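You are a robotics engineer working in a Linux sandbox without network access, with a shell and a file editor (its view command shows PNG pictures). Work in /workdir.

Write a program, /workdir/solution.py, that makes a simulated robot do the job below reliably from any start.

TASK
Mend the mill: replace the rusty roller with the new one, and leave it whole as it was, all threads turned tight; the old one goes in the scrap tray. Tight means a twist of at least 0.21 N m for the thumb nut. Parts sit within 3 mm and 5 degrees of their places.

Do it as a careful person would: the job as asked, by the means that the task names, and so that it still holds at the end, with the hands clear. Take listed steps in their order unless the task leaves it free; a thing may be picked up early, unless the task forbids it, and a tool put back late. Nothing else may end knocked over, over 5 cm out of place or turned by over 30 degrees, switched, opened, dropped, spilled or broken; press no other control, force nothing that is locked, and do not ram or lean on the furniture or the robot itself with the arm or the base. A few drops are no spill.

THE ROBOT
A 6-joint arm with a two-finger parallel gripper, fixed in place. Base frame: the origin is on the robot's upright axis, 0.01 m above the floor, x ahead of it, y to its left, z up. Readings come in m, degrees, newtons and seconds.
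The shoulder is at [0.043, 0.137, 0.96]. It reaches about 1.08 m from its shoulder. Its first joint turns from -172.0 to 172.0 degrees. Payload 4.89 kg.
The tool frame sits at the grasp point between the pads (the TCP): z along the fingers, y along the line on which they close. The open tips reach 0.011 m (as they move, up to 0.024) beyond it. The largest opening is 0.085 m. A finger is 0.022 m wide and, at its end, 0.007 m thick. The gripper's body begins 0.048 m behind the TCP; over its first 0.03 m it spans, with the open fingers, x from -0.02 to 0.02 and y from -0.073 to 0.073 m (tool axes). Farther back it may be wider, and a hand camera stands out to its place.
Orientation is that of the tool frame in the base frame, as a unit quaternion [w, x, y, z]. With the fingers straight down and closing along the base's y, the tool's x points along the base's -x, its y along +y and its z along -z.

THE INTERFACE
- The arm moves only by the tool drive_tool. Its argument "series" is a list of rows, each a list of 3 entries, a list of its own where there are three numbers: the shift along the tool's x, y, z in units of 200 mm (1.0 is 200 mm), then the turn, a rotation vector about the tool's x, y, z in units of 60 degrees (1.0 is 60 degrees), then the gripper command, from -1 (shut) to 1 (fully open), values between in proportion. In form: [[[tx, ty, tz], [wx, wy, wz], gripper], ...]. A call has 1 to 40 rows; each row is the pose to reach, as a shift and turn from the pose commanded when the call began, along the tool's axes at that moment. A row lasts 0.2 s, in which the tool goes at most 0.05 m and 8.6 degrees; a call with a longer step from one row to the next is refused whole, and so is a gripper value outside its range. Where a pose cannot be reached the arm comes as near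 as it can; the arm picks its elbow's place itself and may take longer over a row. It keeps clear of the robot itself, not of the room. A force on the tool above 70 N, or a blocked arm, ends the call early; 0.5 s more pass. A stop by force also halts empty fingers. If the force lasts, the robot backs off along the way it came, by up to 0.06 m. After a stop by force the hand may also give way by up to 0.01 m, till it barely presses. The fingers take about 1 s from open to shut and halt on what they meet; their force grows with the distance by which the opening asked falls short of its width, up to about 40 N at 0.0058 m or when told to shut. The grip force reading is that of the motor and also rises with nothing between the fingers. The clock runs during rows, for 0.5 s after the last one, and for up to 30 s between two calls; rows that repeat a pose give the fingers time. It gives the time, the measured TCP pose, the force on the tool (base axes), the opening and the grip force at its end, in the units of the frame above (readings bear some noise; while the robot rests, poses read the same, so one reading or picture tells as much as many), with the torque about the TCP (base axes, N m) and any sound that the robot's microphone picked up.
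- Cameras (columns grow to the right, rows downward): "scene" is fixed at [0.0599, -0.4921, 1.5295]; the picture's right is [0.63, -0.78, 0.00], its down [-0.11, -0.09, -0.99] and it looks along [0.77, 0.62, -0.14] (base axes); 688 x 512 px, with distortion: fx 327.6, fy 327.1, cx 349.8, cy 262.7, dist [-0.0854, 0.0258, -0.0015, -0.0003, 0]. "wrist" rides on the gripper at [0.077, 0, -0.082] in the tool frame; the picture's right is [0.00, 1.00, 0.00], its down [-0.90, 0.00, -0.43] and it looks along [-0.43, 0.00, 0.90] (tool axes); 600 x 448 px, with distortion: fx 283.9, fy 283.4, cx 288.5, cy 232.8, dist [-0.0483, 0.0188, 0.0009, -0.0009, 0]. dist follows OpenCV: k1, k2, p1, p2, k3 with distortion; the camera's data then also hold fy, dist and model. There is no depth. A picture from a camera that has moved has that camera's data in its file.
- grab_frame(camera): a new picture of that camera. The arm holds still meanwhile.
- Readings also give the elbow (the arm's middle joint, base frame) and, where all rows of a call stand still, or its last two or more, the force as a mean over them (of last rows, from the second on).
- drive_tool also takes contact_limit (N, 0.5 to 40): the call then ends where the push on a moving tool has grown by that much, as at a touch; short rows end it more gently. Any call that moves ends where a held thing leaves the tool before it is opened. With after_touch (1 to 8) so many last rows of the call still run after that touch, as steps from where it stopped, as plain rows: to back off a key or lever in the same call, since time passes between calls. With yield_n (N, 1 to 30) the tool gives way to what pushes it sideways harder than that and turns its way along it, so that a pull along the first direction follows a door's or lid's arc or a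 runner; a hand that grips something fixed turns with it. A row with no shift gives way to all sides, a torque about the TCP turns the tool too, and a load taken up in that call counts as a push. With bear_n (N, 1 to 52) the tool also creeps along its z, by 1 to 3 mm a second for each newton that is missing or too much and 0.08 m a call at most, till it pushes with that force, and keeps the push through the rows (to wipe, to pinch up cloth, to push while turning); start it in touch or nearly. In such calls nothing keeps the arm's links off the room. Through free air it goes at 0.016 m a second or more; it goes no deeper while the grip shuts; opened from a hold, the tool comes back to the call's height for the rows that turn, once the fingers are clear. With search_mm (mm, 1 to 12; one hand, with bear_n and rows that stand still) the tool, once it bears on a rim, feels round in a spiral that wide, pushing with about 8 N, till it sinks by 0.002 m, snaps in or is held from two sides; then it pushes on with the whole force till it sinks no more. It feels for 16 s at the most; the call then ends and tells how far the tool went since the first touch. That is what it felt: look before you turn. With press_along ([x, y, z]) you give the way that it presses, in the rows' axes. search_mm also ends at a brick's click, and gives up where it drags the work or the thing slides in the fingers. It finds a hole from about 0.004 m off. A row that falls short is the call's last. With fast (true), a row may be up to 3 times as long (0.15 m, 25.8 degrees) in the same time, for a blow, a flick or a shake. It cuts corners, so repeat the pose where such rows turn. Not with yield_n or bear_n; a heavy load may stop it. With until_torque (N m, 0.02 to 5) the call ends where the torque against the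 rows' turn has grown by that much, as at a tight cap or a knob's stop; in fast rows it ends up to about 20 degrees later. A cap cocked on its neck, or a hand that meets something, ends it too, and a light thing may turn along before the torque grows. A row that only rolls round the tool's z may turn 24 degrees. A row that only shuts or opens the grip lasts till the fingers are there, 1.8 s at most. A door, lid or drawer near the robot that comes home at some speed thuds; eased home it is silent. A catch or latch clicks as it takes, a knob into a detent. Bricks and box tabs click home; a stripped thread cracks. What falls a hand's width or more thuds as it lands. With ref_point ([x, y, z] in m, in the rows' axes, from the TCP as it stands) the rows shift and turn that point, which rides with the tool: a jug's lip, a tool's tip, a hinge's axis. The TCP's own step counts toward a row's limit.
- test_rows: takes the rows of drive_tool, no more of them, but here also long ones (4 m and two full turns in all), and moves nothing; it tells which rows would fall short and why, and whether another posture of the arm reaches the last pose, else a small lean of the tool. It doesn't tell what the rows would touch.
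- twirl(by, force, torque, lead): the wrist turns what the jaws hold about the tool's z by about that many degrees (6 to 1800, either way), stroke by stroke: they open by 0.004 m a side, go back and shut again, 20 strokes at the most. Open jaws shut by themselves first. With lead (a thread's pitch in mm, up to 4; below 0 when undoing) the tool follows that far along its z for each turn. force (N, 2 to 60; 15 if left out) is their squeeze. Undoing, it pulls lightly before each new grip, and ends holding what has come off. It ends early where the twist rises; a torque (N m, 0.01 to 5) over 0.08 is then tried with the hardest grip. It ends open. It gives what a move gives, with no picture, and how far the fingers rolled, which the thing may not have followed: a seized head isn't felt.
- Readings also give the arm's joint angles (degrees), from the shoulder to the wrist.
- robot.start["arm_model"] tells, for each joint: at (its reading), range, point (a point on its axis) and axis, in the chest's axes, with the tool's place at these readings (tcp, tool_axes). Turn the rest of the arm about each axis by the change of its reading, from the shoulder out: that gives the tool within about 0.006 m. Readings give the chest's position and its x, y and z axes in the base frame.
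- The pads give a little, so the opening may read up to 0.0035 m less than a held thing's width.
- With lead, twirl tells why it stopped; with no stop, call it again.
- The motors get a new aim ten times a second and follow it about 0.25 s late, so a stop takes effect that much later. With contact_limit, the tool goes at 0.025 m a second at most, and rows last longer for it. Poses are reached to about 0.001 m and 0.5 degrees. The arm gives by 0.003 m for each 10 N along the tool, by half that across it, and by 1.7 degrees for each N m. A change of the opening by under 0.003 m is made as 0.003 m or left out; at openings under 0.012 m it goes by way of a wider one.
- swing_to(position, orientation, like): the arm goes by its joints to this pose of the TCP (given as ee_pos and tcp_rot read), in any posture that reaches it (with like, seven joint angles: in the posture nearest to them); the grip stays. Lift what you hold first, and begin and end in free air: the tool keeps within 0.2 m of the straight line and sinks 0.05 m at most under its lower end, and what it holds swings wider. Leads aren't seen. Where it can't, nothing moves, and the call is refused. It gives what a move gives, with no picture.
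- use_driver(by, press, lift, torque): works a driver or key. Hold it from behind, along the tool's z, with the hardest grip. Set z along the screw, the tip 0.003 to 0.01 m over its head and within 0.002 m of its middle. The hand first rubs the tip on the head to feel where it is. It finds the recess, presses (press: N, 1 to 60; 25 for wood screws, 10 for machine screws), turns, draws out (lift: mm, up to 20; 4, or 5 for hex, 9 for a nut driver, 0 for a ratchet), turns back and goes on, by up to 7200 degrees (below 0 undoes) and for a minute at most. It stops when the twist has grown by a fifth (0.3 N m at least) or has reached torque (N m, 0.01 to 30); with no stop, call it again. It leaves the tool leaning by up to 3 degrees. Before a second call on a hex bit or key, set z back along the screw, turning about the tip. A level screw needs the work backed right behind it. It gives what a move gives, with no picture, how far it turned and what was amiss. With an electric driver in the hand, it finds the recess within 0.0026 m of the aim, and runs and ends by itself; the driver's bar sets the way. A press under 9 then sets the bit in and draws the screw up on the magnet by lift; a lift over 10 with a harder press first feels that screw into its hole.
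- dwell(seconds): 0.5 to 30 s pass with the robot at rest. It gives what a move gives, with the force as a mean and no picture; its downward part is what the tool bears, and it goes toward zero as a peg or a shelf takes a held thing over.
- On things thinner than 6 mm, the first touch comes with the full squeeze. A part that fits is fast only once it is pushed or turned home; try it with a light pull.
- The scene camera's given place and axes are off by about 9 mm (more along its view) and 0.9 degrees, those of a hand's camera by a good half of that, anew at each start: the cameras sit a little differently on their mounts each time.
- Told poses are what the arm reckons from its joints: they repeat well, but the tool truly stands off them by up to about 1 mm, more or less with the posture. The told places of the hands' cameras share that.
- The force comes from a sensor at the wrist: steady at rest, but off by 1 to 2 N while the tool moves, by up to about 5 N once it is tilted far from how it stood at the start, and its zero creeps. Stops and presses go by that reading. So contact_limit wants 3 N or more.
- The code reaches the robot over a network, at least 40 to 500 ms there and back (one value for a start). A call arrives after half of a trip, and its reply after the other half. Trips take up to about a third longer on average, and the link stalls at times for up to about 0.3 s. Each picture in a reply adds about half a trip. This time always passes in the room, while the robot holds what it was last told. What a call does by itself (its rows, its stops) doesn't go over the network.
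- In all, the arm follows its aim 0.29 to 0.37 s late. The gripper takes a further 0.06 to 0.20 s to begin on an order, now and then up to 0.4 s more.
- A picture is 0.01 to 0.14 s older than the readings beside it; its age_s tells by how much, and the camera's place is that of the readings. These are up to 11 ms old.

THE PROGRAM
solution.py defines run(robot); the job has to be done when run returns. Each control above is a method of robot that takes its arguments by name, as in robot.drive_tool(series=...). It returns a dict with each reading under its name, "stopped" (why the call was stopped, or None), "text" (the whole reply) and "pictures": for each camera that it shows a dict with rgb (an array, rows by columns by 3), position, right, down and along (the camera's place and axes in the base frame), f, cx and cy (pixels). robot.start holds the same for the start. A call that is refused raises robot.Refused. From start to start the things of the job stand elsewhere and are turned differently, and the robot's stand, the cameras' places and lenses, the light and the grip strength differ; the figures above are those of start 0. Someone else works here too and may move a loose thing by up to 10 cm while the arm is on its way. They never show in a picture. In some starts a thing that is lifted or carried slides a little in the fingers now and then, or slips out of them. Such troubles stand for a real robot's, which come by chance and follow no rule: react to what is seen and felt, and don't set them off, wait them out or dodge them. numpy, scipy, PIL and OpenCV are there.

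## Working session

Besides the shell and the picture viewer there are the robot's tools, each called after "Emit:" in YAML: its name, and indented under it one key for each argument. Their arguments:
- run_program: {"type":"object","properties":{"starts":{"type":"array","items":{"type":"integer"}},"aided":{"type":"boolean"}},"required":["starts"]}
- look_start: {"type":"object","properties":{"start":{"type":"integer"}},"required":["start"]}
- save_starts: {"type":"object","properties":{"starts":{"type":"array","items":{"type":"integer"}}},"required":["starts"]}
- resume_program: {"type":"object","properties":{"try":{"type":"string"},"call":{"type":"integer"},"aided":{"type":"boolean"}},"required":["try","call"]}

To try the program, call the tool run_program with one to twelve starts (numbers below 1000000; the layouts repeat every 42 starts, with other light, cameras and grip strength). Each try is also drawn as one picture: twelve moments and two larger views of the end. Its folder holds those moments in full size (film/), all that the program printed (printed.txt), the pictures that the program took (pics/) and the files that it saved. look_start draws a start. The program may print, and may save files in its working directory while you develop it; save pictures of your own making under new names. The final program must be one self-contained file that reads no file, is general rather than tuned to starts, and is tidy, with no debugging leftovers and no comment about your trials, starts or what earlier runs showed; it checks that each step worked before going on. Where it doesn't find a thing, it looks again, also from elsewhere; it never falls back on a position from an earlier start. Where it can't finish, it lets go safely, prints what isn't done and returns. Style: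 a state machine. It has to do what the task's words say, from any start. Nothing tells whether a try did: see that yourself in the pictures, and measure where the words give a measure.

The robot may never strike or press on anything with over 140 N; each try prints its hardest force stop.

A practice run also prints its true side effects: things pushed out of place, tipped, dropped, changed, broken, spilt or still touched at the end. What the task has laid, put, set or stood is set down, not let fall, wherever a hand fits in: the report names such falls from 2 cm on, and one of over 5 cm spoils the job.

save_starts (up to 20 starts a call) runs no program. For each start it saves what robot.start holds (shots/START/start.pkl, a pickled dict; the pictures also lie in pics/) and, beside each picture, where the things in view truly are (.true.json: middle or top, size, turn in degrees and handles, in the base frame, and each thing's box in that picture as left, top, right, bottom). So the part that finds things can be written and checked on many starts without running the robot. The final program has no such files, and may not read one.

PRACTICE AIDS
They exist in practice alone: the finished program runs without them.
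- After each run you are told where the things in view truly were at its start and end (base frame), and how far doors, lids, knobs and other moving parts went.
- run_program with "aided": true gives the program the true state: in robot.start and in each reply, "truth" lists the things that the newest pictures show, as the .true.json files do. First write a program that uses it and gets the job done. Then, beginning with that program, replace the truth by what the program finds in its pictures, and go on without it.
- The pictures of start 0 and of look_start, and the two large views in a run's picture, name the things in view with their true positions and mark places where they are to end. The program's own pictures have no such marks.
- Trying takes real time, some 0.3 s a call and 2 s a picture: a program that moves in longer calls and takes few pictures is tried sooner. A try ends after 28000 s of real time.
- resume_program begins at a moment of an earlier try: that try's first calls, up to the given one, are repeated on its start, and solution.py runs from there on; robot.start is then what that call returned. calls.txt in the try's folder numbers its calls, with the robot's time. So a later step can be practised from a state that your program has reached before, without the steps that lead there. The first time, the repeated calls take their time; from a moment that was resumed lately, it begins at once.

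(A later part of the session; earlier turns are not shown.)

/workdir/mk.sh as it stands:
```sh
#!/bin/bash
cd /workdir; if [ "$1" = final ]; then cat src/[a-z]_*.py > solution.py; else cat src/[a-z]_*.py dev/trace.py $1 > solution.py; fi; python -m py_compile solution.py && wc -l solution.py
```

Emit:
resume_program:
  try: "046_start267"
  call: 342

```text
start 267: the program ran to its end; ended at 1289 s after 179 calls; force stops 0; side effects: none; picture: runs/048_start267/film.png
truly, at the start (base frame, m): drive roller middle [0.577, 0.601, 0.827], turned -25.0 degrees; roller middle [0.529, 0.597, 0.817], turned -40.0 degrees; roller middle [0.615, 0.388, 0.802], turned 164.0 degrees; bridge plate middle [0.566, 0.588, 0.869], turned -40.0 degrees; bronze bush middle [0.577, 0.601, 0.874], turned -40.0 degrees; bronze bush middle [0.529, 0.597, 0.874], turned -40.0 degrees; bronze bush middle [0.581, 0.553, 0.874], turned -40.0 degrees; mill crank middle [0.559, 0.564, 0.923], turned -115.0 degrees; thumb nut middle [0.498, 0.645, 0.882], turned -40.0 degrees; thumb nut middle [0.633, 0.532, 0.882], turned -40.0 degrees; rusty roller middle [0.581, 0.553, 0.817], turned -40.0 degrees; scrap tray top [0.876, 0.314, 0.738], turned -11.0 degrees
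truly, at the end (base frame, m): drive roller middle [0.577, 0.601, 0.827], turned -25.0 degrees; roller middle [0.529, 0.597, 0.817], turned -40.0 degrees; roller middle [0.615, 0.388, 0.802], turned 164.0 degrees; bridge plate middle [0.342, 0.789, 0.74], turned 50.0 degrees; mill crank middle [0.649, 0.688, 0.764], turned 155.0 degrees; thumb nut middle [0.431, 0.74, 0.741], turned 102.0 degrees; thumb nut middle [0.749, 0.527, 0.741], turned 134.0 degrees; rusty roller middle [0.874, 0.317, 0.762], turned 152.0 degrees; scrap tray top [0.876, 0.314, 0.738], turned -11.0 degrees; scrap tray middle [0.876, 0.314, 0.749], turned -11.0 degrees
```

```bash
cd /workdir; W=140 ./lg '048_start267' | grep -v -E 'sight |merit|route' | uniq -f2 | head -50
```

```text
# 048_start267
0 p0 == scrap the rusty roller
13 p4 scrapped -> False 
13 p4 choose rusty roller [134.6 -65.8 -116.4] y-11.7 t84.1 . -> None 
33 p10 choose rusty roller [134.6 -66.6 -115.8] y-16.0 t85.4 . . -> grip(h125 l22 o0) 
33 p10 choose rusty roller [134.6 -66.6 -115.8] y-16.0 t85.4 . . -> grip(h-58 l68 o0) 
33 p10 choose rusty roller [134.6 -66.6 -115.8] y-16.0 t85.4 . . -> grip(h125 l22 o0) 
33 p10 choose rusty roller [134.6 -66.6 -115.8] y-16.0 t85.4 . . -> grip(h100 l67 o0) 
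33 p10 choose rusty roller [134.6 -66.6 -115.8] y-16.0 t85.4 . . -> grip(h-80 l-67 o0) 
33 p10 choose rusty roller [134.6 -66.6 -115.8] y-16.0 t85.4 . . -> grip(h100 l67 o0) 
33 p10 choose rusty roller [134.6 -66.6 -115.8] y-16.0 t85.4 . . -> grip(h114 l-38 o0) 
33 p10 choose rusty roller [134.6 -66.6 -115.8] y-16.0 t85.4 . . -> grip(h-58 l68 o0) 
33 p10 choose rusty roller [172.4 36.7 -115.8] y-16.0 t85.4 . -> grip(h21 l80 o60) 
39 p12 choose rusty roller [134.5 -67. -115.1] y-16.8 t85.9 . . -> grip(h124 l22 o0) 
43 p13 all_as_known . [707. 472.5 815.1] -> True 
45 p14 unmoved rusty roller . -> True 
53 p14 touch [182.7 1.4 -59.3] y-50.0 t14.9 short 6.4 F [-0.3 -1.3 1.]
63 p16 find rusty roller [2] -> ([179.6 27.3 -116.2] y144.7 t85.8 1.39) (2s cpu)
69 p18 find rusty roller [4] [1] -> ([179.4 27.1 -116.2] y-4.6 t85.8 1.41) (4s cpu)
75 p20 find right nut [2] -> ([-504.2 208.3 -120.3] y129.4 t90.0 0.19) 
75 p20 find right nut [2] [16] -> ([209.3 146.1 -128.3] y45.2 t0.0 0.73) (2s cpu)
81 p22 find right nut [4] [1] -> ([208.8 146. -128.3] y45.2 t0.0 0.63) 
87 p24 choose rusty roller [179.3 26.5 -114.7] y-6.8 t86.3 . . -> grip(h16 l80 o52) 
90 p25 all_as_known . [771.7 524.2 768.8] -> True 
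92 p26 unmoved rusty roller . -> True 
108 p29 unmoved tray . -> True 
108 p29 all_as_known . [874.6 315.7 762.3] -> True 
117 p30 touch [408.3 -3.5 -95.2] y118.3 t5.1 short 8.7 F [-0.2 -1.6 -4.2]
133 p34 scrapped -> True 
133 p34 == gather the parts
133 p34 choose bridge [-300.3 10.4 -128.9] y90.3 t0.3 . -> grip(h-0 l-0 o75) 
133 p34 choose crank [46.6 142.7 -131.6] y-165.3 t15.8 . -> grip(h180 l3 o45) 
133 p34 choose left nut [-200.1 30.5 -127.2] y149.5 t0.2 . -> grip(h-50 l-0 o45) 
133 p34 choose right nut [208.8 146. -128.3] y45.2 t0.0 . -> None 
133 p34 choose right nut [208.8 146. -128.3] y45.2 t0.0 . -> grip(h-0 l10 o45) 
133 p34 choose right nut [208.8 146. -128.3] y45.2 t0.0 . -> None 
133 p34 choose right nut [208.8 146. -128.3] y45.2 t0.0 . -> grip(h-0 l10 o45) 
139 p36 choose right nut [209.1 146.1 -128.3] y45.5 t0.0 . None -> grip(h-0 l10 o45) 
143 p37 all_as_known . [820.6 566.2 760.7] -> True 
145 p38 unmoved right nut . -> True 
151 p39 choose right nut [180. 70. -128.3] y90.6 t0.0 . None -> grip(h-16 l-0 o45) 
151 p39 choose right nut [180. 70. -128.3] y0.6 t0.0 . None -> grip(h74 l-0 o45) 
151 p39 choose right nut [180. 70. -128.3] y135.6 t0.0 . None -> grip(h-61 l-0 o45) 
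151 p39 choose right nut [180. 70. -128.3] y-44.4 t0.0 . None -> grip(h119 l-0 o45) 
151 p39 choose right nut [180. 70. -128.3] y-179.4 t0.0 . None -> grip(h-106 l-0 o45) 
151 p39 choose right nut [180. 70. -128.3] y-89.4 t0.0 . None -> grip(h164 l-0 o45) 
151 p39 choose right nut [180. 70. -128.3] y-134.4 t0.0 . None -> grip(h-151 l-0 o45) 
151 p39 choose right nut [180. 50. -128.3] y90.6 t0.0 . None -> grip(h-16 l-0 o45) 
155 p41 all_as_known . [748.5 526.4 740.5] -> True 
164 p42 touch [180.4 71. -107.7] y-89.1 t10.1 short 8.0 F [-0.1 -1.3 1.4]
```

```bash
sleep 575
```

```text
(no output)
```

```bash
sleep 575
```

```text
(no output)
```

```bash
sleep 570; wc -l /tmp/p_drop.txt; grep -c ' ok ' /tmp/p_drop.txt; grep -c ' warn ' /tmp/p_drop.txt; grep -o FELL /tmp/p_drop.txt | wc -l; grep FAIL /tmp/p_drop.txt | sed -E 's/ +/ /g' | cut -c1-480
```

```text
150 /tmp/p_drop.txt
139
7
208
drop 263 L11 FAIL 282s MOVE new roller [ 170 36 -135] y26 t0 | FELL crank [-244 -19 -122] y24 t89 | FELL bridge [ -72 -149 -119] y-8 t180 | !put on the bridge: the hand has no room at the bridge | !put on the bridge: there is no free way for the arm
drop 289 L37 FAIL 194s MOVE new roller [ 239 143 -135] y-5 t0 | FELL bridge [-229 46 -129] y111 t0 | FELL crank [ 167 76 -100] y169 t151 | !put on the crank: the hand has no room at the crank | !put on the crank: a guarded move is out of reach
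drop 336 L0 FAIL 73s MOVE crank [-230 64 -132] y-78 t15 | FELL right nut [ -7 -29 -92] y161 t89 | !tighten the right nut: the hand has no room at the right nut
drop 369 L33 FAIL 10s FELL bridge [-261 -28 -129] y-42 t0 | MOVE right nut [ 108 127 -128] y-53 t0 | FELL rusty roller [ 606 178 -116] y115 t85 | !scrap the rusty roller: the hand has no room at the rusty roller
```

```bash
cd /workdir; pgrep -fc paper.py; ./mk.sh
```

```text
0
2197 solution.py
```

Emit:
run_program:
  starts: [276,277,278,279,280,281,282,288,292,293,304,308]

```text
start 276: the program ran to its end; ended at 1743 s after 626 calls; force stops 0; side effects: none; picture: runs/049_start276/film.png
truly, at the start (base frame, m): drive roller middle [0.535, 0.511, 0.826], turned -27.0 degrees; roller middle [0.487, 0.508, 0.815], turned -42.0 degrees; roller middle [0.586, 0.345, 0.756], turned -77.0 degrees; bridge plate middle [0.524, 0.498, 0.867], turned -42.0 degrees; bronze bush middle [0.535, 0.511, 0.872], turned -42.0 degrees; bronze bush middle [0.487, 0.508, 0.872], turned -42.0 degrees; bronze bush middle [0.538, 0.463, 0.872], turned -42.0 degrees; mill crank middle [0.517, 0.474, 0.921], turned -117.0 degrees; thumb nut middle [0.459, 0.557, 0.88], turned -42.0 degrees; thumb nut middle [0.589, 0.439, 0.88], turned -42.0 degrees; rusty roller middle [0.538, 0.463, 0.815], turned -42.0 degrees; scrap tray top [0.773, 0.206, 0.736], turned -18.0 degrees
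truly, at the end (base frame, m): drive roller middle [0.535, 0.511, 0.826], turned -27.0 degrees; roller middle [0.487, 0.508, 0.815], turned -42.0 degrees; roller middle [0.538, 0.462, 0.815], turned 107.0 degrees; bridge plate middle [0.524, 0.498, 0.867], turned -42.0 degrees; bronze bush middle [0.535, 0.51, 0.872], turned -42.0 degrees; bronze bush middle [0.487, 0.508, 0.872], turned -42.0 degrees; bronze bush middle [0.538, 0.462, 0.872], turned -42.0 degrees; mill crank middle [0.517, 0.474, 0.921], turned -117.0 degrees; thumb nut middle [0.459, 0.557, 0.88], turned 117.0 degrees; thumb nut middle [0.589, 0.439, 0.88], turned 168.0 degrees; rusty roller middle [0.773, 0.206, 0.76], turned -14.0 degrees; scrap tray top [0.773, 0.206, 0.736], turned -18.0 degrees

start 277: the program ran to its end; ended at 1806 s after 576 calls; force stops 0; side effects: none; picture: runs/049_start277/film.png
truly, at the start (base frame, m): drive roller middle [0.11, 0.723, 0.843], turned 8.0 degrees; roller middle [0.072, 0.693, 0.832], turned -7.0 degrees; roller middle [0.279, 0.566, 0.817], turned 121.0 degrees; bridge plate middle [0.108, 0.706, 0.884], turned -7.0 degrees; bronze bush middle [0.11, 0.723, 0.889], turned -7.0 degrees; bronze bush middle [0.072, 0.693, 0.889], turned -7.0 degrees; bronze bush middle [0.14, 0.685, 0.889], turned -7.0 degrees; mill crank middle [0.116, 0.682, 0.938], turned -82.0 degrees; thumb nut middle [0.02, 0.716, 0.897], turned -7.0 degrees; thumb nut middle [0.195, 0.696, 0.897], turned -7.0 degrees; rusty roller middle [0.14, 0.685, 0.832], turned -7.0 degrees; scrap tray top [0.515, 0.645, 0.753], turned 18.0 degrees
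truly, at the end (base frame, m): drive roller middle [0.11, 0.723, 0.843], turned 8.0 degrees; roller middle [0.072, 0.693, 0.832], turned -7.0 degrees; roller middle [0.139, 0.685, 0.832], turned -155.0 degrees; bridge plate middle [0.108, 0.706, 0.884], turned -7.0 degrees; bronze bush middle [0.11, 0.723, 0.889], turned -7.0 degrees; bronze bush middle [0.072, 0.693, 0.89], turned -7.0 degrees; bronze bush middle [0.139, 0.685, 0.889], turned -7.0 degrees; mill crank middle [0.116, 0.682, 0.938], turned -82.0 degrees; thumb nut middle [0.02, 0.716, 0.897], turned 164.0 degrees; thumb nut middle [0.195, 0.696, 0.897], turned 73.0 degrees; rusty roller middle [0.513, 0.651, 0.778], turned -169.0 degrees; scrap tray top [0.515, 0.645, 0.753], turned 18.0 degrees

start 278: the program ran to its end; ended at 1792 s after 654 calls; force stops 0; side effects: none; picture: runs/049_start278/film.png
truly, at the start (base frame, m): drive roller middle [0.552, 0.533, 0.835], turned -23.0 degrees; roller middle [0.504, 0.527, 0.824], turned -38.0 degrees; roller middle [0.624, 0.275, 0.766], turned -26.0 degrees; bridge plate middle [0.542, 0.52, 0.876], turned -38.0 degrees; bronze bush middle [0.552, 0.533, 0.881], turned -38.0 degrees; bronze bush middle [0.504, 0.527, 0.881], turned -38.0 degrees; bronze bush middle [0.558, 0.485, 0.881], turned -38.0 degrees; mill crank middle [0.536, 0.495, 0.93], turned -113.0 degrees; thumb nut middle [0.473, 0.574, 0.889], turned -38.0 degrees; thumb nut middle [0.611, 0.465, 0.889], turned -38.0 degrees; rusty roller middle [0.558, 0.485, 0.824], turned -38.0 degrees; scrap tray top [0.824, 0.297, 0.745], turned -29.0 degrees
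truly, at the end (base frame, m): drive roller middle [0.552, 0.533, 0.835], turned -24.0 degrees; roller middle [0.504, 0.527, 0.824], turned -38.0 degrees; roller middle [0.558, 0.486, 0.824], turned -130.0 degrees; bridge plate middle [0.542, 0.52, 0.876], turned -39.0 degrees; bronze bush middle [0.552, 0.533, 0.881], turned -39.0 degrees; bronze bush middle [0.505, 0.528, 0.881], turned -39.0 degrees; bronze bush middle [0.558, 0.485, 0.882], turned -39.0 degrees; mill crank middle [0.536, 0.496, 0.93], turned -114.0 degrees; thumb nut middle [0.473, 0.574, 0.889], turned 77.0 degrees; thumb nut middle [0.611, 0.465, 0.889], turned -40.0 degrees; rusty roller middle [0.828, 0.297, 0.77], turned 168.0 degrees; scrap tray top [0.824, 0.297, 0.745], turned -29.0 degrees

start 279: the program ran to its end; ended at 1778 s after 597 calls; force stops 0; side effects: none; picture: runs/049_start279/film.png
truly, at the start (base frame, m): drive roller middle [0.076, 0.77, 0.841], turned 19.0 degrees; roller middle [0.045, 0.734, 0.831], turned 4.0 degrees; roller middle [0.037, 0.849, 0.816], turned -20.0 degrees; bridge plate middle [0.077, 0.753, 0.883], turned 4.0 degrees; bronze bush middle [0.076, 0.77, 0.888], turned 4.0 degrees; bronze bush middle [0.045, 0.734, 0.888], turned 4.0 degrees; bronze bush middle [0.112, 0.739, 0.888], turned 4.0 degrees; mill crank middle [0.089, 0.732, 0.936], turned -71.0 degrees; thumb nut middle [-0.01, 0.747, 0.896], turned 4.0 degrees; thumb nut middle [0.165, 0.759, 0.896], turned 4.0 degrees; rusty roller middle [0.112, 0.739, 0.831], turned 4.0 degrees; scrap tray top [0.431, 0.743, 0.752], turned -5.0 degrees
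truly, at the end (base frame, m): drive roller middle [0.076, 0.77, 0.841], turned 19.0 degrees; roller middle [0.045, 0.734, 0.831], turned 4.0 degrees; roller middle [0.112, 0.739, 0.831], turned 95.0 degrees; bridge plate middle [0.077, 0.754, 0.883], turned 4.0 degrees; bronze bush middle [0.044, 0.734, 0.888], turned 4.0 degrees; bronze bush middle [0.112, 0.739, 0.888], turned 4.0 degrees; mill crank middle [0.089, 0.732, 0.936], turned -71.0 degrees; thumb nut middle [-0.01, 0.747, 0.896], turned -4.0 degrees; thumb nut middle [0.165, 0.759, 0.896], turned 15.0 degrees; rusty roller middle [0.436, 0.747, 0.776], turned 177.0 degrees; scrap tray top [0.431, 0.743, 0.752], turned -5.0 degrees

start 280: the program ran to its end; ended at 1643 s after 606 calls; force stops 0; side effects: none; picture: runs/049_start280/film.png
truly, at the start (base frame, m): drive roller middle [0.622, 0.541, 0.831], turned -24.0 degrees; roller middle [0.574, 0.536, 0.82], turned -39.0 degrees; roller middle [0.68, 0.356, 0.805], turned 3.0 degrees; bridge plate middle [0.611, 0.528, 0.872], turned -39.0 degrees; bronze bush middle [0.622, 0.541, 0.877], turned -39.0 degrees; bronze bush middle [0.574, 0.536, 0.877], turned -39.0 degrees; bronze bush middle [0.627, 0.493, 0.877], turned -39.0 degrees; mill crank middle [0.605, 0.504, 0.926], turned -114.0 degrees; thumb nut middle [0.543, 0.583, 0.885], turned -39.0 degrees; thumb nut middle [0.679, 0.472, 0.885], turned -39.0 degrees; rusty roller middle [0.627, 0.493, 0.82], turned -39.0 degrees; scrap tray top [0.935, 0.253, 0.741], turned -39.0 degrees
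truly, at the end (base frame, m): drive roller middle [0.622, 0.541, 0.831], turned -24.0 degrees; roller middle [0.574, 0.536, 0.82], turned -39.0 degrees; roller middle [0.627, 0.493, 0.82], turned 82.0 degrees; bridge plate middle [0.611, 0.528, 0.872], turned -39.0 degrees; bronze bush middle [0.622, 0.541, 0.877], turned -39.0 degrees; bronze bush middle [0.574, 0.536, 0.877], turned -39.0 degrees; bronze bush middle [0.627, 0.493, 0.877], turned -39.0 degrees; mill crank middle [0.605, 0.504, 0.926], turned -114.0 degrees; thumb nut middle [0.543, 0.583, 0.885], turned 93.0 degrees; thumb nut middle [0.679, 0.472, 0.885], turned 159.0 degrees; rusty roller middle [0.936, 0.253, 0.765], turned 139.0 degrees; scrap tray top [0.935, 0.253, 0.741], turned -39.0 degrees

start 281: the program ran to its end; ended at 1783 s after 599 calls; force stops 0; side effects: none; picture: runs/049_start281/film.png
truly, at the start (base frame, m): drive roller middle [0.623, 0.547, 0.835], turned -23.0 degrees; roller middle [0.575, 0.541, 0.825], turned -38.0 degrees; roller middle [0.815, 0.511, 0.81], turned 165.0 degrees; bridge plate middle [0.612, 0.533, 0.877], turned -38.0 degrees; bronze bush middle [0.575, 0.541, 0.882], turned -38.0 degrees; bronze bush middle [0.629, 0.499, 0.882], turned -38.0 degrees; mill crank middle [0.607, 0.509, 0.931], turned -113.0 degrees; thumb nut middle [0.543, 0.587, 0.89], turned -38.0 degrees; thumb nut middle [0.682, 0.479, 0.89], turned -38.0 degrees; rusty roller middle [0.629, 0.499, 0.825], turned -38.0 degrees; scrap tray top [0.9, 0.383, 0.746], turned -30.0 degrees
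truly, at the end (base frame, m): drive roller middle [0.623, 0.547, 0.836], turned -23.0 degrees; roller middle [0.575, 0.541, 0.825], turned -38.0 degrees; roller middle [0.629, 0.499, 0.825], turned -98.0 degrees; bridge plate middle [0.613, 0.533, 0.877], turned -38.0 degrees; bronze bush middle [0.623, 0.547, 0.882], turned -39.0 degrees; bronze bush middle [0.575, 0.541, 0.882], turned -38.0 degrees; bronze bush middle [0.629, 0.499, 0.882], turned -38.0 degrees; mill crank middle [0.607, 0.509, 0.931], turned -113.0 degrees; thumb nut middle [0.543, 0.587, 0.89], turned -27.0 degrees; thumb nut middle [0.682, 0.479, 0.89], turned 49.0 degrees; rusty roller middle [0.908, 0.384, 0.77], turned 156.0 degrees; scrap tray top [0.9, 0.383, 0.746], turned -30.0 degrees

start 282: the program ran to its end; ended at 1811 s after 648 calls; force stops 0; side effects: none; picture: runs/049_start282/film.png
truly, at the start (base frame, m): drive roller middle [0.083, 0.707, 0.84], turned 9.0 degrees; roller middle [0.045, 0.676, 0.829], turned -6.0 degrees; roller middle [0.259, 0.759, 0.814], turned -170.0 degrees; bridge plate middle [0.081, 0.69, 0.882], turned -6.0 degrees; bronze bush middle [0.045, 0.676, 0.887], turned -6.0 degrees; bronze bush middle [0.113, 0.669, 0.887], turned -6.0 degrees; mill crank middle [0.089, 0.666, 0.935], turned -81.0 degrees; thumb nut middle [-0.007, 0.699, 0.895], turned -6.0 degrees; thumb nut middle [0.169, 0.681, 0.895], turned -6.0 degrees; rusty roller middle [0.113, 0.669, 0.829], turned -6.0 degrees; scrap tray top [0.461, 0.716, 0.751], turned -11.0 degrees
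truly, at the end (base frame, m): drive roller middle [0.083, 0.706, 0.84], turned 10.0 degrees; roller middle [0.045, 0.676, 0.829], turned -6.0 degrees; roller middle [0.113, 0.67, 0.829], turned -66.0 degrees; bridge plate middle [0.081, 0.69, 0.882], turned -6.0 degrees; bronze bush middle [0.046, 0.676, 0.887], turned -6.0 degrees; bronze bush middle [0.113, 0.67, 0.887], turned -6.0 degrees; mill crank middle [0.09, 0.666, 0.935], turned -80.0 degrees; thumb nut middle [-0.007, 0.699, 0.895], turned 165.0 degrees; thumb nut middle [0.169, 0.681, 0.895], turned 72.0 degrees; rusty roller middle [0.456, 0.722, 0.775], turned 173.0 degrees; scrap tray top [0.461, 0.717, 0.751], turned -11.0 degrees

start 288: the program ran to its end; ended at 1639 s after 586 calls; force stops 0; side effects: none; picture: runs/049_start288/film.png
truly, at the start (base frame, m): drive roller middle [0.15, 0.874, 0.832], turned 8.0 degrees; roller middle [0.113, 0.844, 0.822], turned -7.0 degrees; roller middle [0.388, 0.863, 0.807], turned -173.0 degrees; bridge plate middle [0.148, 0.857, 0.874], turned -7.0 degrees; bronze bush middle [0.113, 0.844, 0.879], turned -7.0 degrees; bronze bush middle [0.18, 0.836, 0.879], turned -7.0 degrees; mill crank middle [0.156, 0.833, 0.928], turned -82.0 degrees; thumb nut middle [0.061, 0.867, 0.887], turned -7.0 degrees; thumb nut middle [0.236, 0.846, 0.887], turned -7.0 degrees; rusty roller middle [0.18, 0.836, 0.822], turned -7.0 degrees; scrap tray top [0.523, 0.749, 0.743], turned 0.0 degrees
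truly, at the end (base frame, m): drive roller middle [0.15, 0.874, 0.832], turned 8.0 degrees; roller middle [0.113, 0.844, 0.822], turned -7.0 degrees; roller middle [0.18, 0.836, 0.822], turned -67.0 degrees; bridge plate middle [0.149, 0.857, 0.874], turned -7.0 degrees; bronze bush middle [0.113, 0.844, 0.879], turned -7.0 degrees; bronze bush middle [0.18, 0.836, 0.879], turned -7.0 degrees; mill crank middle [0.156, 0.833, 0.928], turned -82.0 degrees; thumb nut middle [0.061, 0.867, 0.887], turned -100.0 degrees; thumb nut middle [0.236, 0.846, 0.887], turned 87.0 degrees; rusty roller middle [0.515, 0.753, 0.767], turned -177.0 degrees; scrap tray top [0.523, 0.749, 0.743], turned 0.0 degrees

start 292: the program ran to its end; ended at 2121 s after 729 calls; force stops 0; side effects: none; picture: runs/049_start292/film.png
truly, at the start (base frame, m): drive roller middle [0.076, 0.72, 0.841], turned 15.0 degrees; roller middle [0.042, 0.686, 0.831], turned 0.0 degrees; roller middle [0.342, 0.776, 0.773], turned 167.0 degrees; bridge plate middle [0.076, 0.703, 0.883], turned 0.0 degrees; bronze bush middle [0.076, 0.72, 0.888], turned 0.0 degrees; bronze bush middle [0.042, 0.686, 0.888], turned 0.0 degrees; bronze bush middle [0.11, 0.685, 0.888], turned 0.0 degrees; mill crank middle [0.087, 0.68, 0.937], turned -75.0 degrees; thumb nut middle [-0.012, 0.703, 0.896], turned 0.0 degrees; thumb nut middle [0.164, 0.702, 0.896], turned 0.0 degrees; rusty roller middle [0.11, 0.685, 0.831], turned 0.0 degrees; scrap tray top [0.431, 0.652, 0.752], turned -6.0 degrees
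truly, at the end (base frame, m): drive roller middle [0.076, 0.719, 0.841], turned 15.0 degrees; roller middle [0.042, 0.686, 0.831], turned 0.0 degrees; roller middle [0.111, 0.686, 0.831], turned -176.0 degrees; bridge plate middle [0.076, 0.703, 0.883], turned 0.0 degrees; bronze bush middle [0.076, 0.72, 0.888], turned 0.0 degrees; bronze bush middle [0.042, 0.686, 0.888], turned 0.0 degrees; bronze bush middle [0.11, 0.686, 0.888], turned 0.0 degrees; mill crank middle [0.087, 0.68, 0.937], turned -75.0 degrees; thumb nut middle [-0.012, 0.703, 0.896], turned 125.0 degrees; thumb nut middle [0.164, 0.702, 0.896], turned 114.0 degrees; rusty roller middle [0.429, 0.651, 0.776], turned -4.0 degrees; scrap tray top [0.431, 0.652, 0.752], turned -6.0 degrees

start 293: the program ran to its end; ended at 1895 s after 640 calls; force stops 0; side effects: none; picture: runs/049_start293/film.png
truly, at the start (base frame, m): drive roller middle [0.126, 0.724, 0.836], turned 16.0 degrees; roller middle [0.092, 0.69, 0.826], turned 1.0 degrees; roller middle [0.262, 0.586, 0.767], turned -29.0 degrees; bridge plate middle [0.126, 0.707, 0.878], turned 1.0 degrees; bronze bush middle [0.092, 0.69, 0.883], turned 1.0 degrees; bronze bush middle [0.16, 0.691, 0.883], turned 1.0 degrees; mill crank middle [0.137, 0.685, 0.932], turned -74.0 degrees; thumb nut middle [0.038, 0.706, 0.891], turned 1.0 degrees; thumb nut middle [0.214, 0.708, 0.891], turned 1.0 degrees; rusty roller middle [0.16, 0.691, 0.826], turned 1.0 degrees; scrap tray top [0.495, 0.703, 0.747], turned -26.0 degrees
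truly, at the end (base frame, m): drive roller middle [0.126, 0.724, 0.836], turned 16.0 degrees; roller middle [0.092, 0.69, 0.826], turned 1.0 degrees; roller middle [0.16, 0.691, 0.826], turned -148.0 degrees; bridge plate middle [0.126, 0.707, 0.878], turned 1.0 degrees; bronze bush middle [0.092, 0.69, 0.883], turned 1.0 degrees; bronze bush middle [0.161, 0.691, 0.883], turned 1.0 degrees; mill crank middle [0.137, 0.685, 0.932], turned -74.0 degrees; thumb nut middle [0.038, 0.706, 0.891], turned 67.0 degrees; thumb nut middle [0.214, 0.708, 0.891], turned 16.0 degrees; rusty roller middle [0.493, 0.707, 0.771], turned 154.0 degrees; scrap tray top [0.495, 0.703, 0.747], turned -26.0 degrees

start 304: the program ran to its end; ended at 2163 s after 667 calls; force stops 0; side effects: none; picture: runs/049_start304/film.png
truly, at the start (base frame, m): drive roller middle [0.537, 0.556, 0.829], turned -26.0 degrees; roller middle [0.489, 0.553, 0.819], turned -41.0 degrees; roller middle [0.806, 0.313, 0.777], turned 75.0 degrees; bridge plate middle [0.526, 0.543, 0.871], turned -41.0 degrees; bronze bush middle [0.537, 0.556, 0.876], turned -41.0 degrees; bronze bush middle [0.489, 0.553, 0.876], turned -41.0 degrees; bronze bush middle [0.54, 0.508, 0.876], turned -41.0 degrees; mill crank middle [0.519, 0.519, 0.925], turned -116.0 degrees; thumb nut middle [0.459, 0.601, 0.884], turned -41.0 degrees; thumb nut middle [0.592, 0.485, 0.884], turned -41.0 degrees; rusty roller middle [0.54, 0.508, 0.819], turned -41.0 degrees; scrap tray top [0.864, 0.259, 0.74], turned -43.0 degrees
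truly, at the end (base frame, m): drive roller middle [0.537, 0.556, 0.829], turned -26.0 degrees; roller middle [0.489, 0.553, 0.819], turned -41.0 degrees; roller middle [0.54, 0.508, 0.819], turned -160.0 degrees; bridge plate middle [0.526, 0.543, 0.871], turned -41.0 degrees; bronze bush middle [0.489, 0.553, 0.876], turned -41.0 degrees; bronze bush middle [0.54, 0.508, 0.876], turned -41.0 degrees; mill crank middle [0.519, 0.519, 0.925], turned -116.0 degrees; thumb nut middle [0.459, 0.601, 0.884], turned 118.0 degrees; thumb nut middle [0.592, 0.485, 0.884], turned -14.0 degrees; rusty roller middle [0.866, 0.257, 0.764], turned 133.0 degrees; scrap tray top [0.863, 0.259, 0.74], turned -43.0 degrees

start 308: the program ran to its end; ended at 1744 s after 597 calls; force stops 0; side effects: none; picture: runs/049_start308/film.png
truly, at the start (base frame, m): drive roller middle [0.553, 0.59, 0.828], turned -23.0 degrees; roller middle [0.505, 0.584, 0.817], turned -38.0 degrees; roller middle [0.672, 0.466, 0.802], turned 47.0 degrees; bridge plate middle [0.542, 0.576, 0.869], turned -38.0 degrees; bronze bush middle [0.553, 0.59, 0.874], turned -38.0 degrees; bronze bush middle [0.505, 0.584, 0.874], turned -38.0 degrees; bronze bush middle [0.558, 0.542, 0.874], turned -38.0 degrees; mill crank middle [0.537, 0.552, 0.923], turned -113.0 degrees; thumb nut middle [0.473, 0.631, 0.882], turned -38.0 degrees; thumb nut middle [0.611, 0.522, 0.882], turned -38.0 degrees; rusty roller middle [0.558, 0.542, 0.817], turned -38.0 degrees; scrap tray top [0.824, 0.363, 0.738], turned -30.0 degrees
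truly, at the end (base frame, m): drive roller middle [0.553, 0.59, 0.828], turned -23.0 degrees; roller middle [0.505, 0.584, 0.817], turned -38.0 degrees; roller middle [0.559, 0.542, 0.817], turned 141.0 degrees; bridge plate middle [0.542, 0.576, 0.869], turned -38.0 degrees; bronze bush middle [0.553, 0.59, 0.874], turned -38.0 degrees; bronze bush middle [0.505, 0.584, 0.875], turned -38.0 degrees; bronze bush middle [0.558, 0.542, 0.874], turned -38.0 degrees; mill crank middle [0.537, 0.552, 0.923], turned -113.0 degrees; thumb nut middle [0.473, 0.631, 0.882], turned 84.0 degrees; thumb nut middle [0.611, 0.522, 0.882], turned 173.0 degrees; rusty roller middle [0.828, 0.365, 0.763], turned 166.0 degrees; scrap tray top [0.824, 0.363, 0.738], turned -30.0 degrees
```

```bash
cd /workdir; grep -h 'twirl (1' runs/049*/log.txt | sed -E 's/.*(stopped.*)/\1/' | sort | uniq -c | sort -rn | head -5; grep -h '\*\*' runs/049*/log.txt | sed -E 's/.*\*\* //; s/[0-9.]+/#/g' | cut -c1-90 | sort | uniq -c | sort -rn | head -6; grep -h 'end cpu' runs/049*/log.txt | awk '{printf "%s/%s ",$(NF-2),$NF}'; echo; ./mk.sh final; awk 'length > 120' solution.py | wc -l; grep -c -E 'pickle|open\(|LOGF|truth' solution.py
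```

```text
     24 stopped: the twist at the wrist rose to the torque asked for
      4 ['the tool went since the first touch: [-#, -#, -#]', 'stopped in row #: it sank and bears
      1 ['the tool went since the first touch: [-#, #, -#]', 'stopped in row #: it sank and bears 
      1 ['the tool went since the first touch: [#, -#, #]']
      1 ['the tool went since the first touch: [#, #, -#]', 'stopped in row #: it sank and bears a
      1 ['the tool went since the first touch: [#, #, #]', 'stopped in row #: it sank and bears ag
57/283 51/275 67/277 53/273 55/296 68/274 58/276 53/281 70/267 60/275 94/296 54/279 
2097 solution.py
0
0
```

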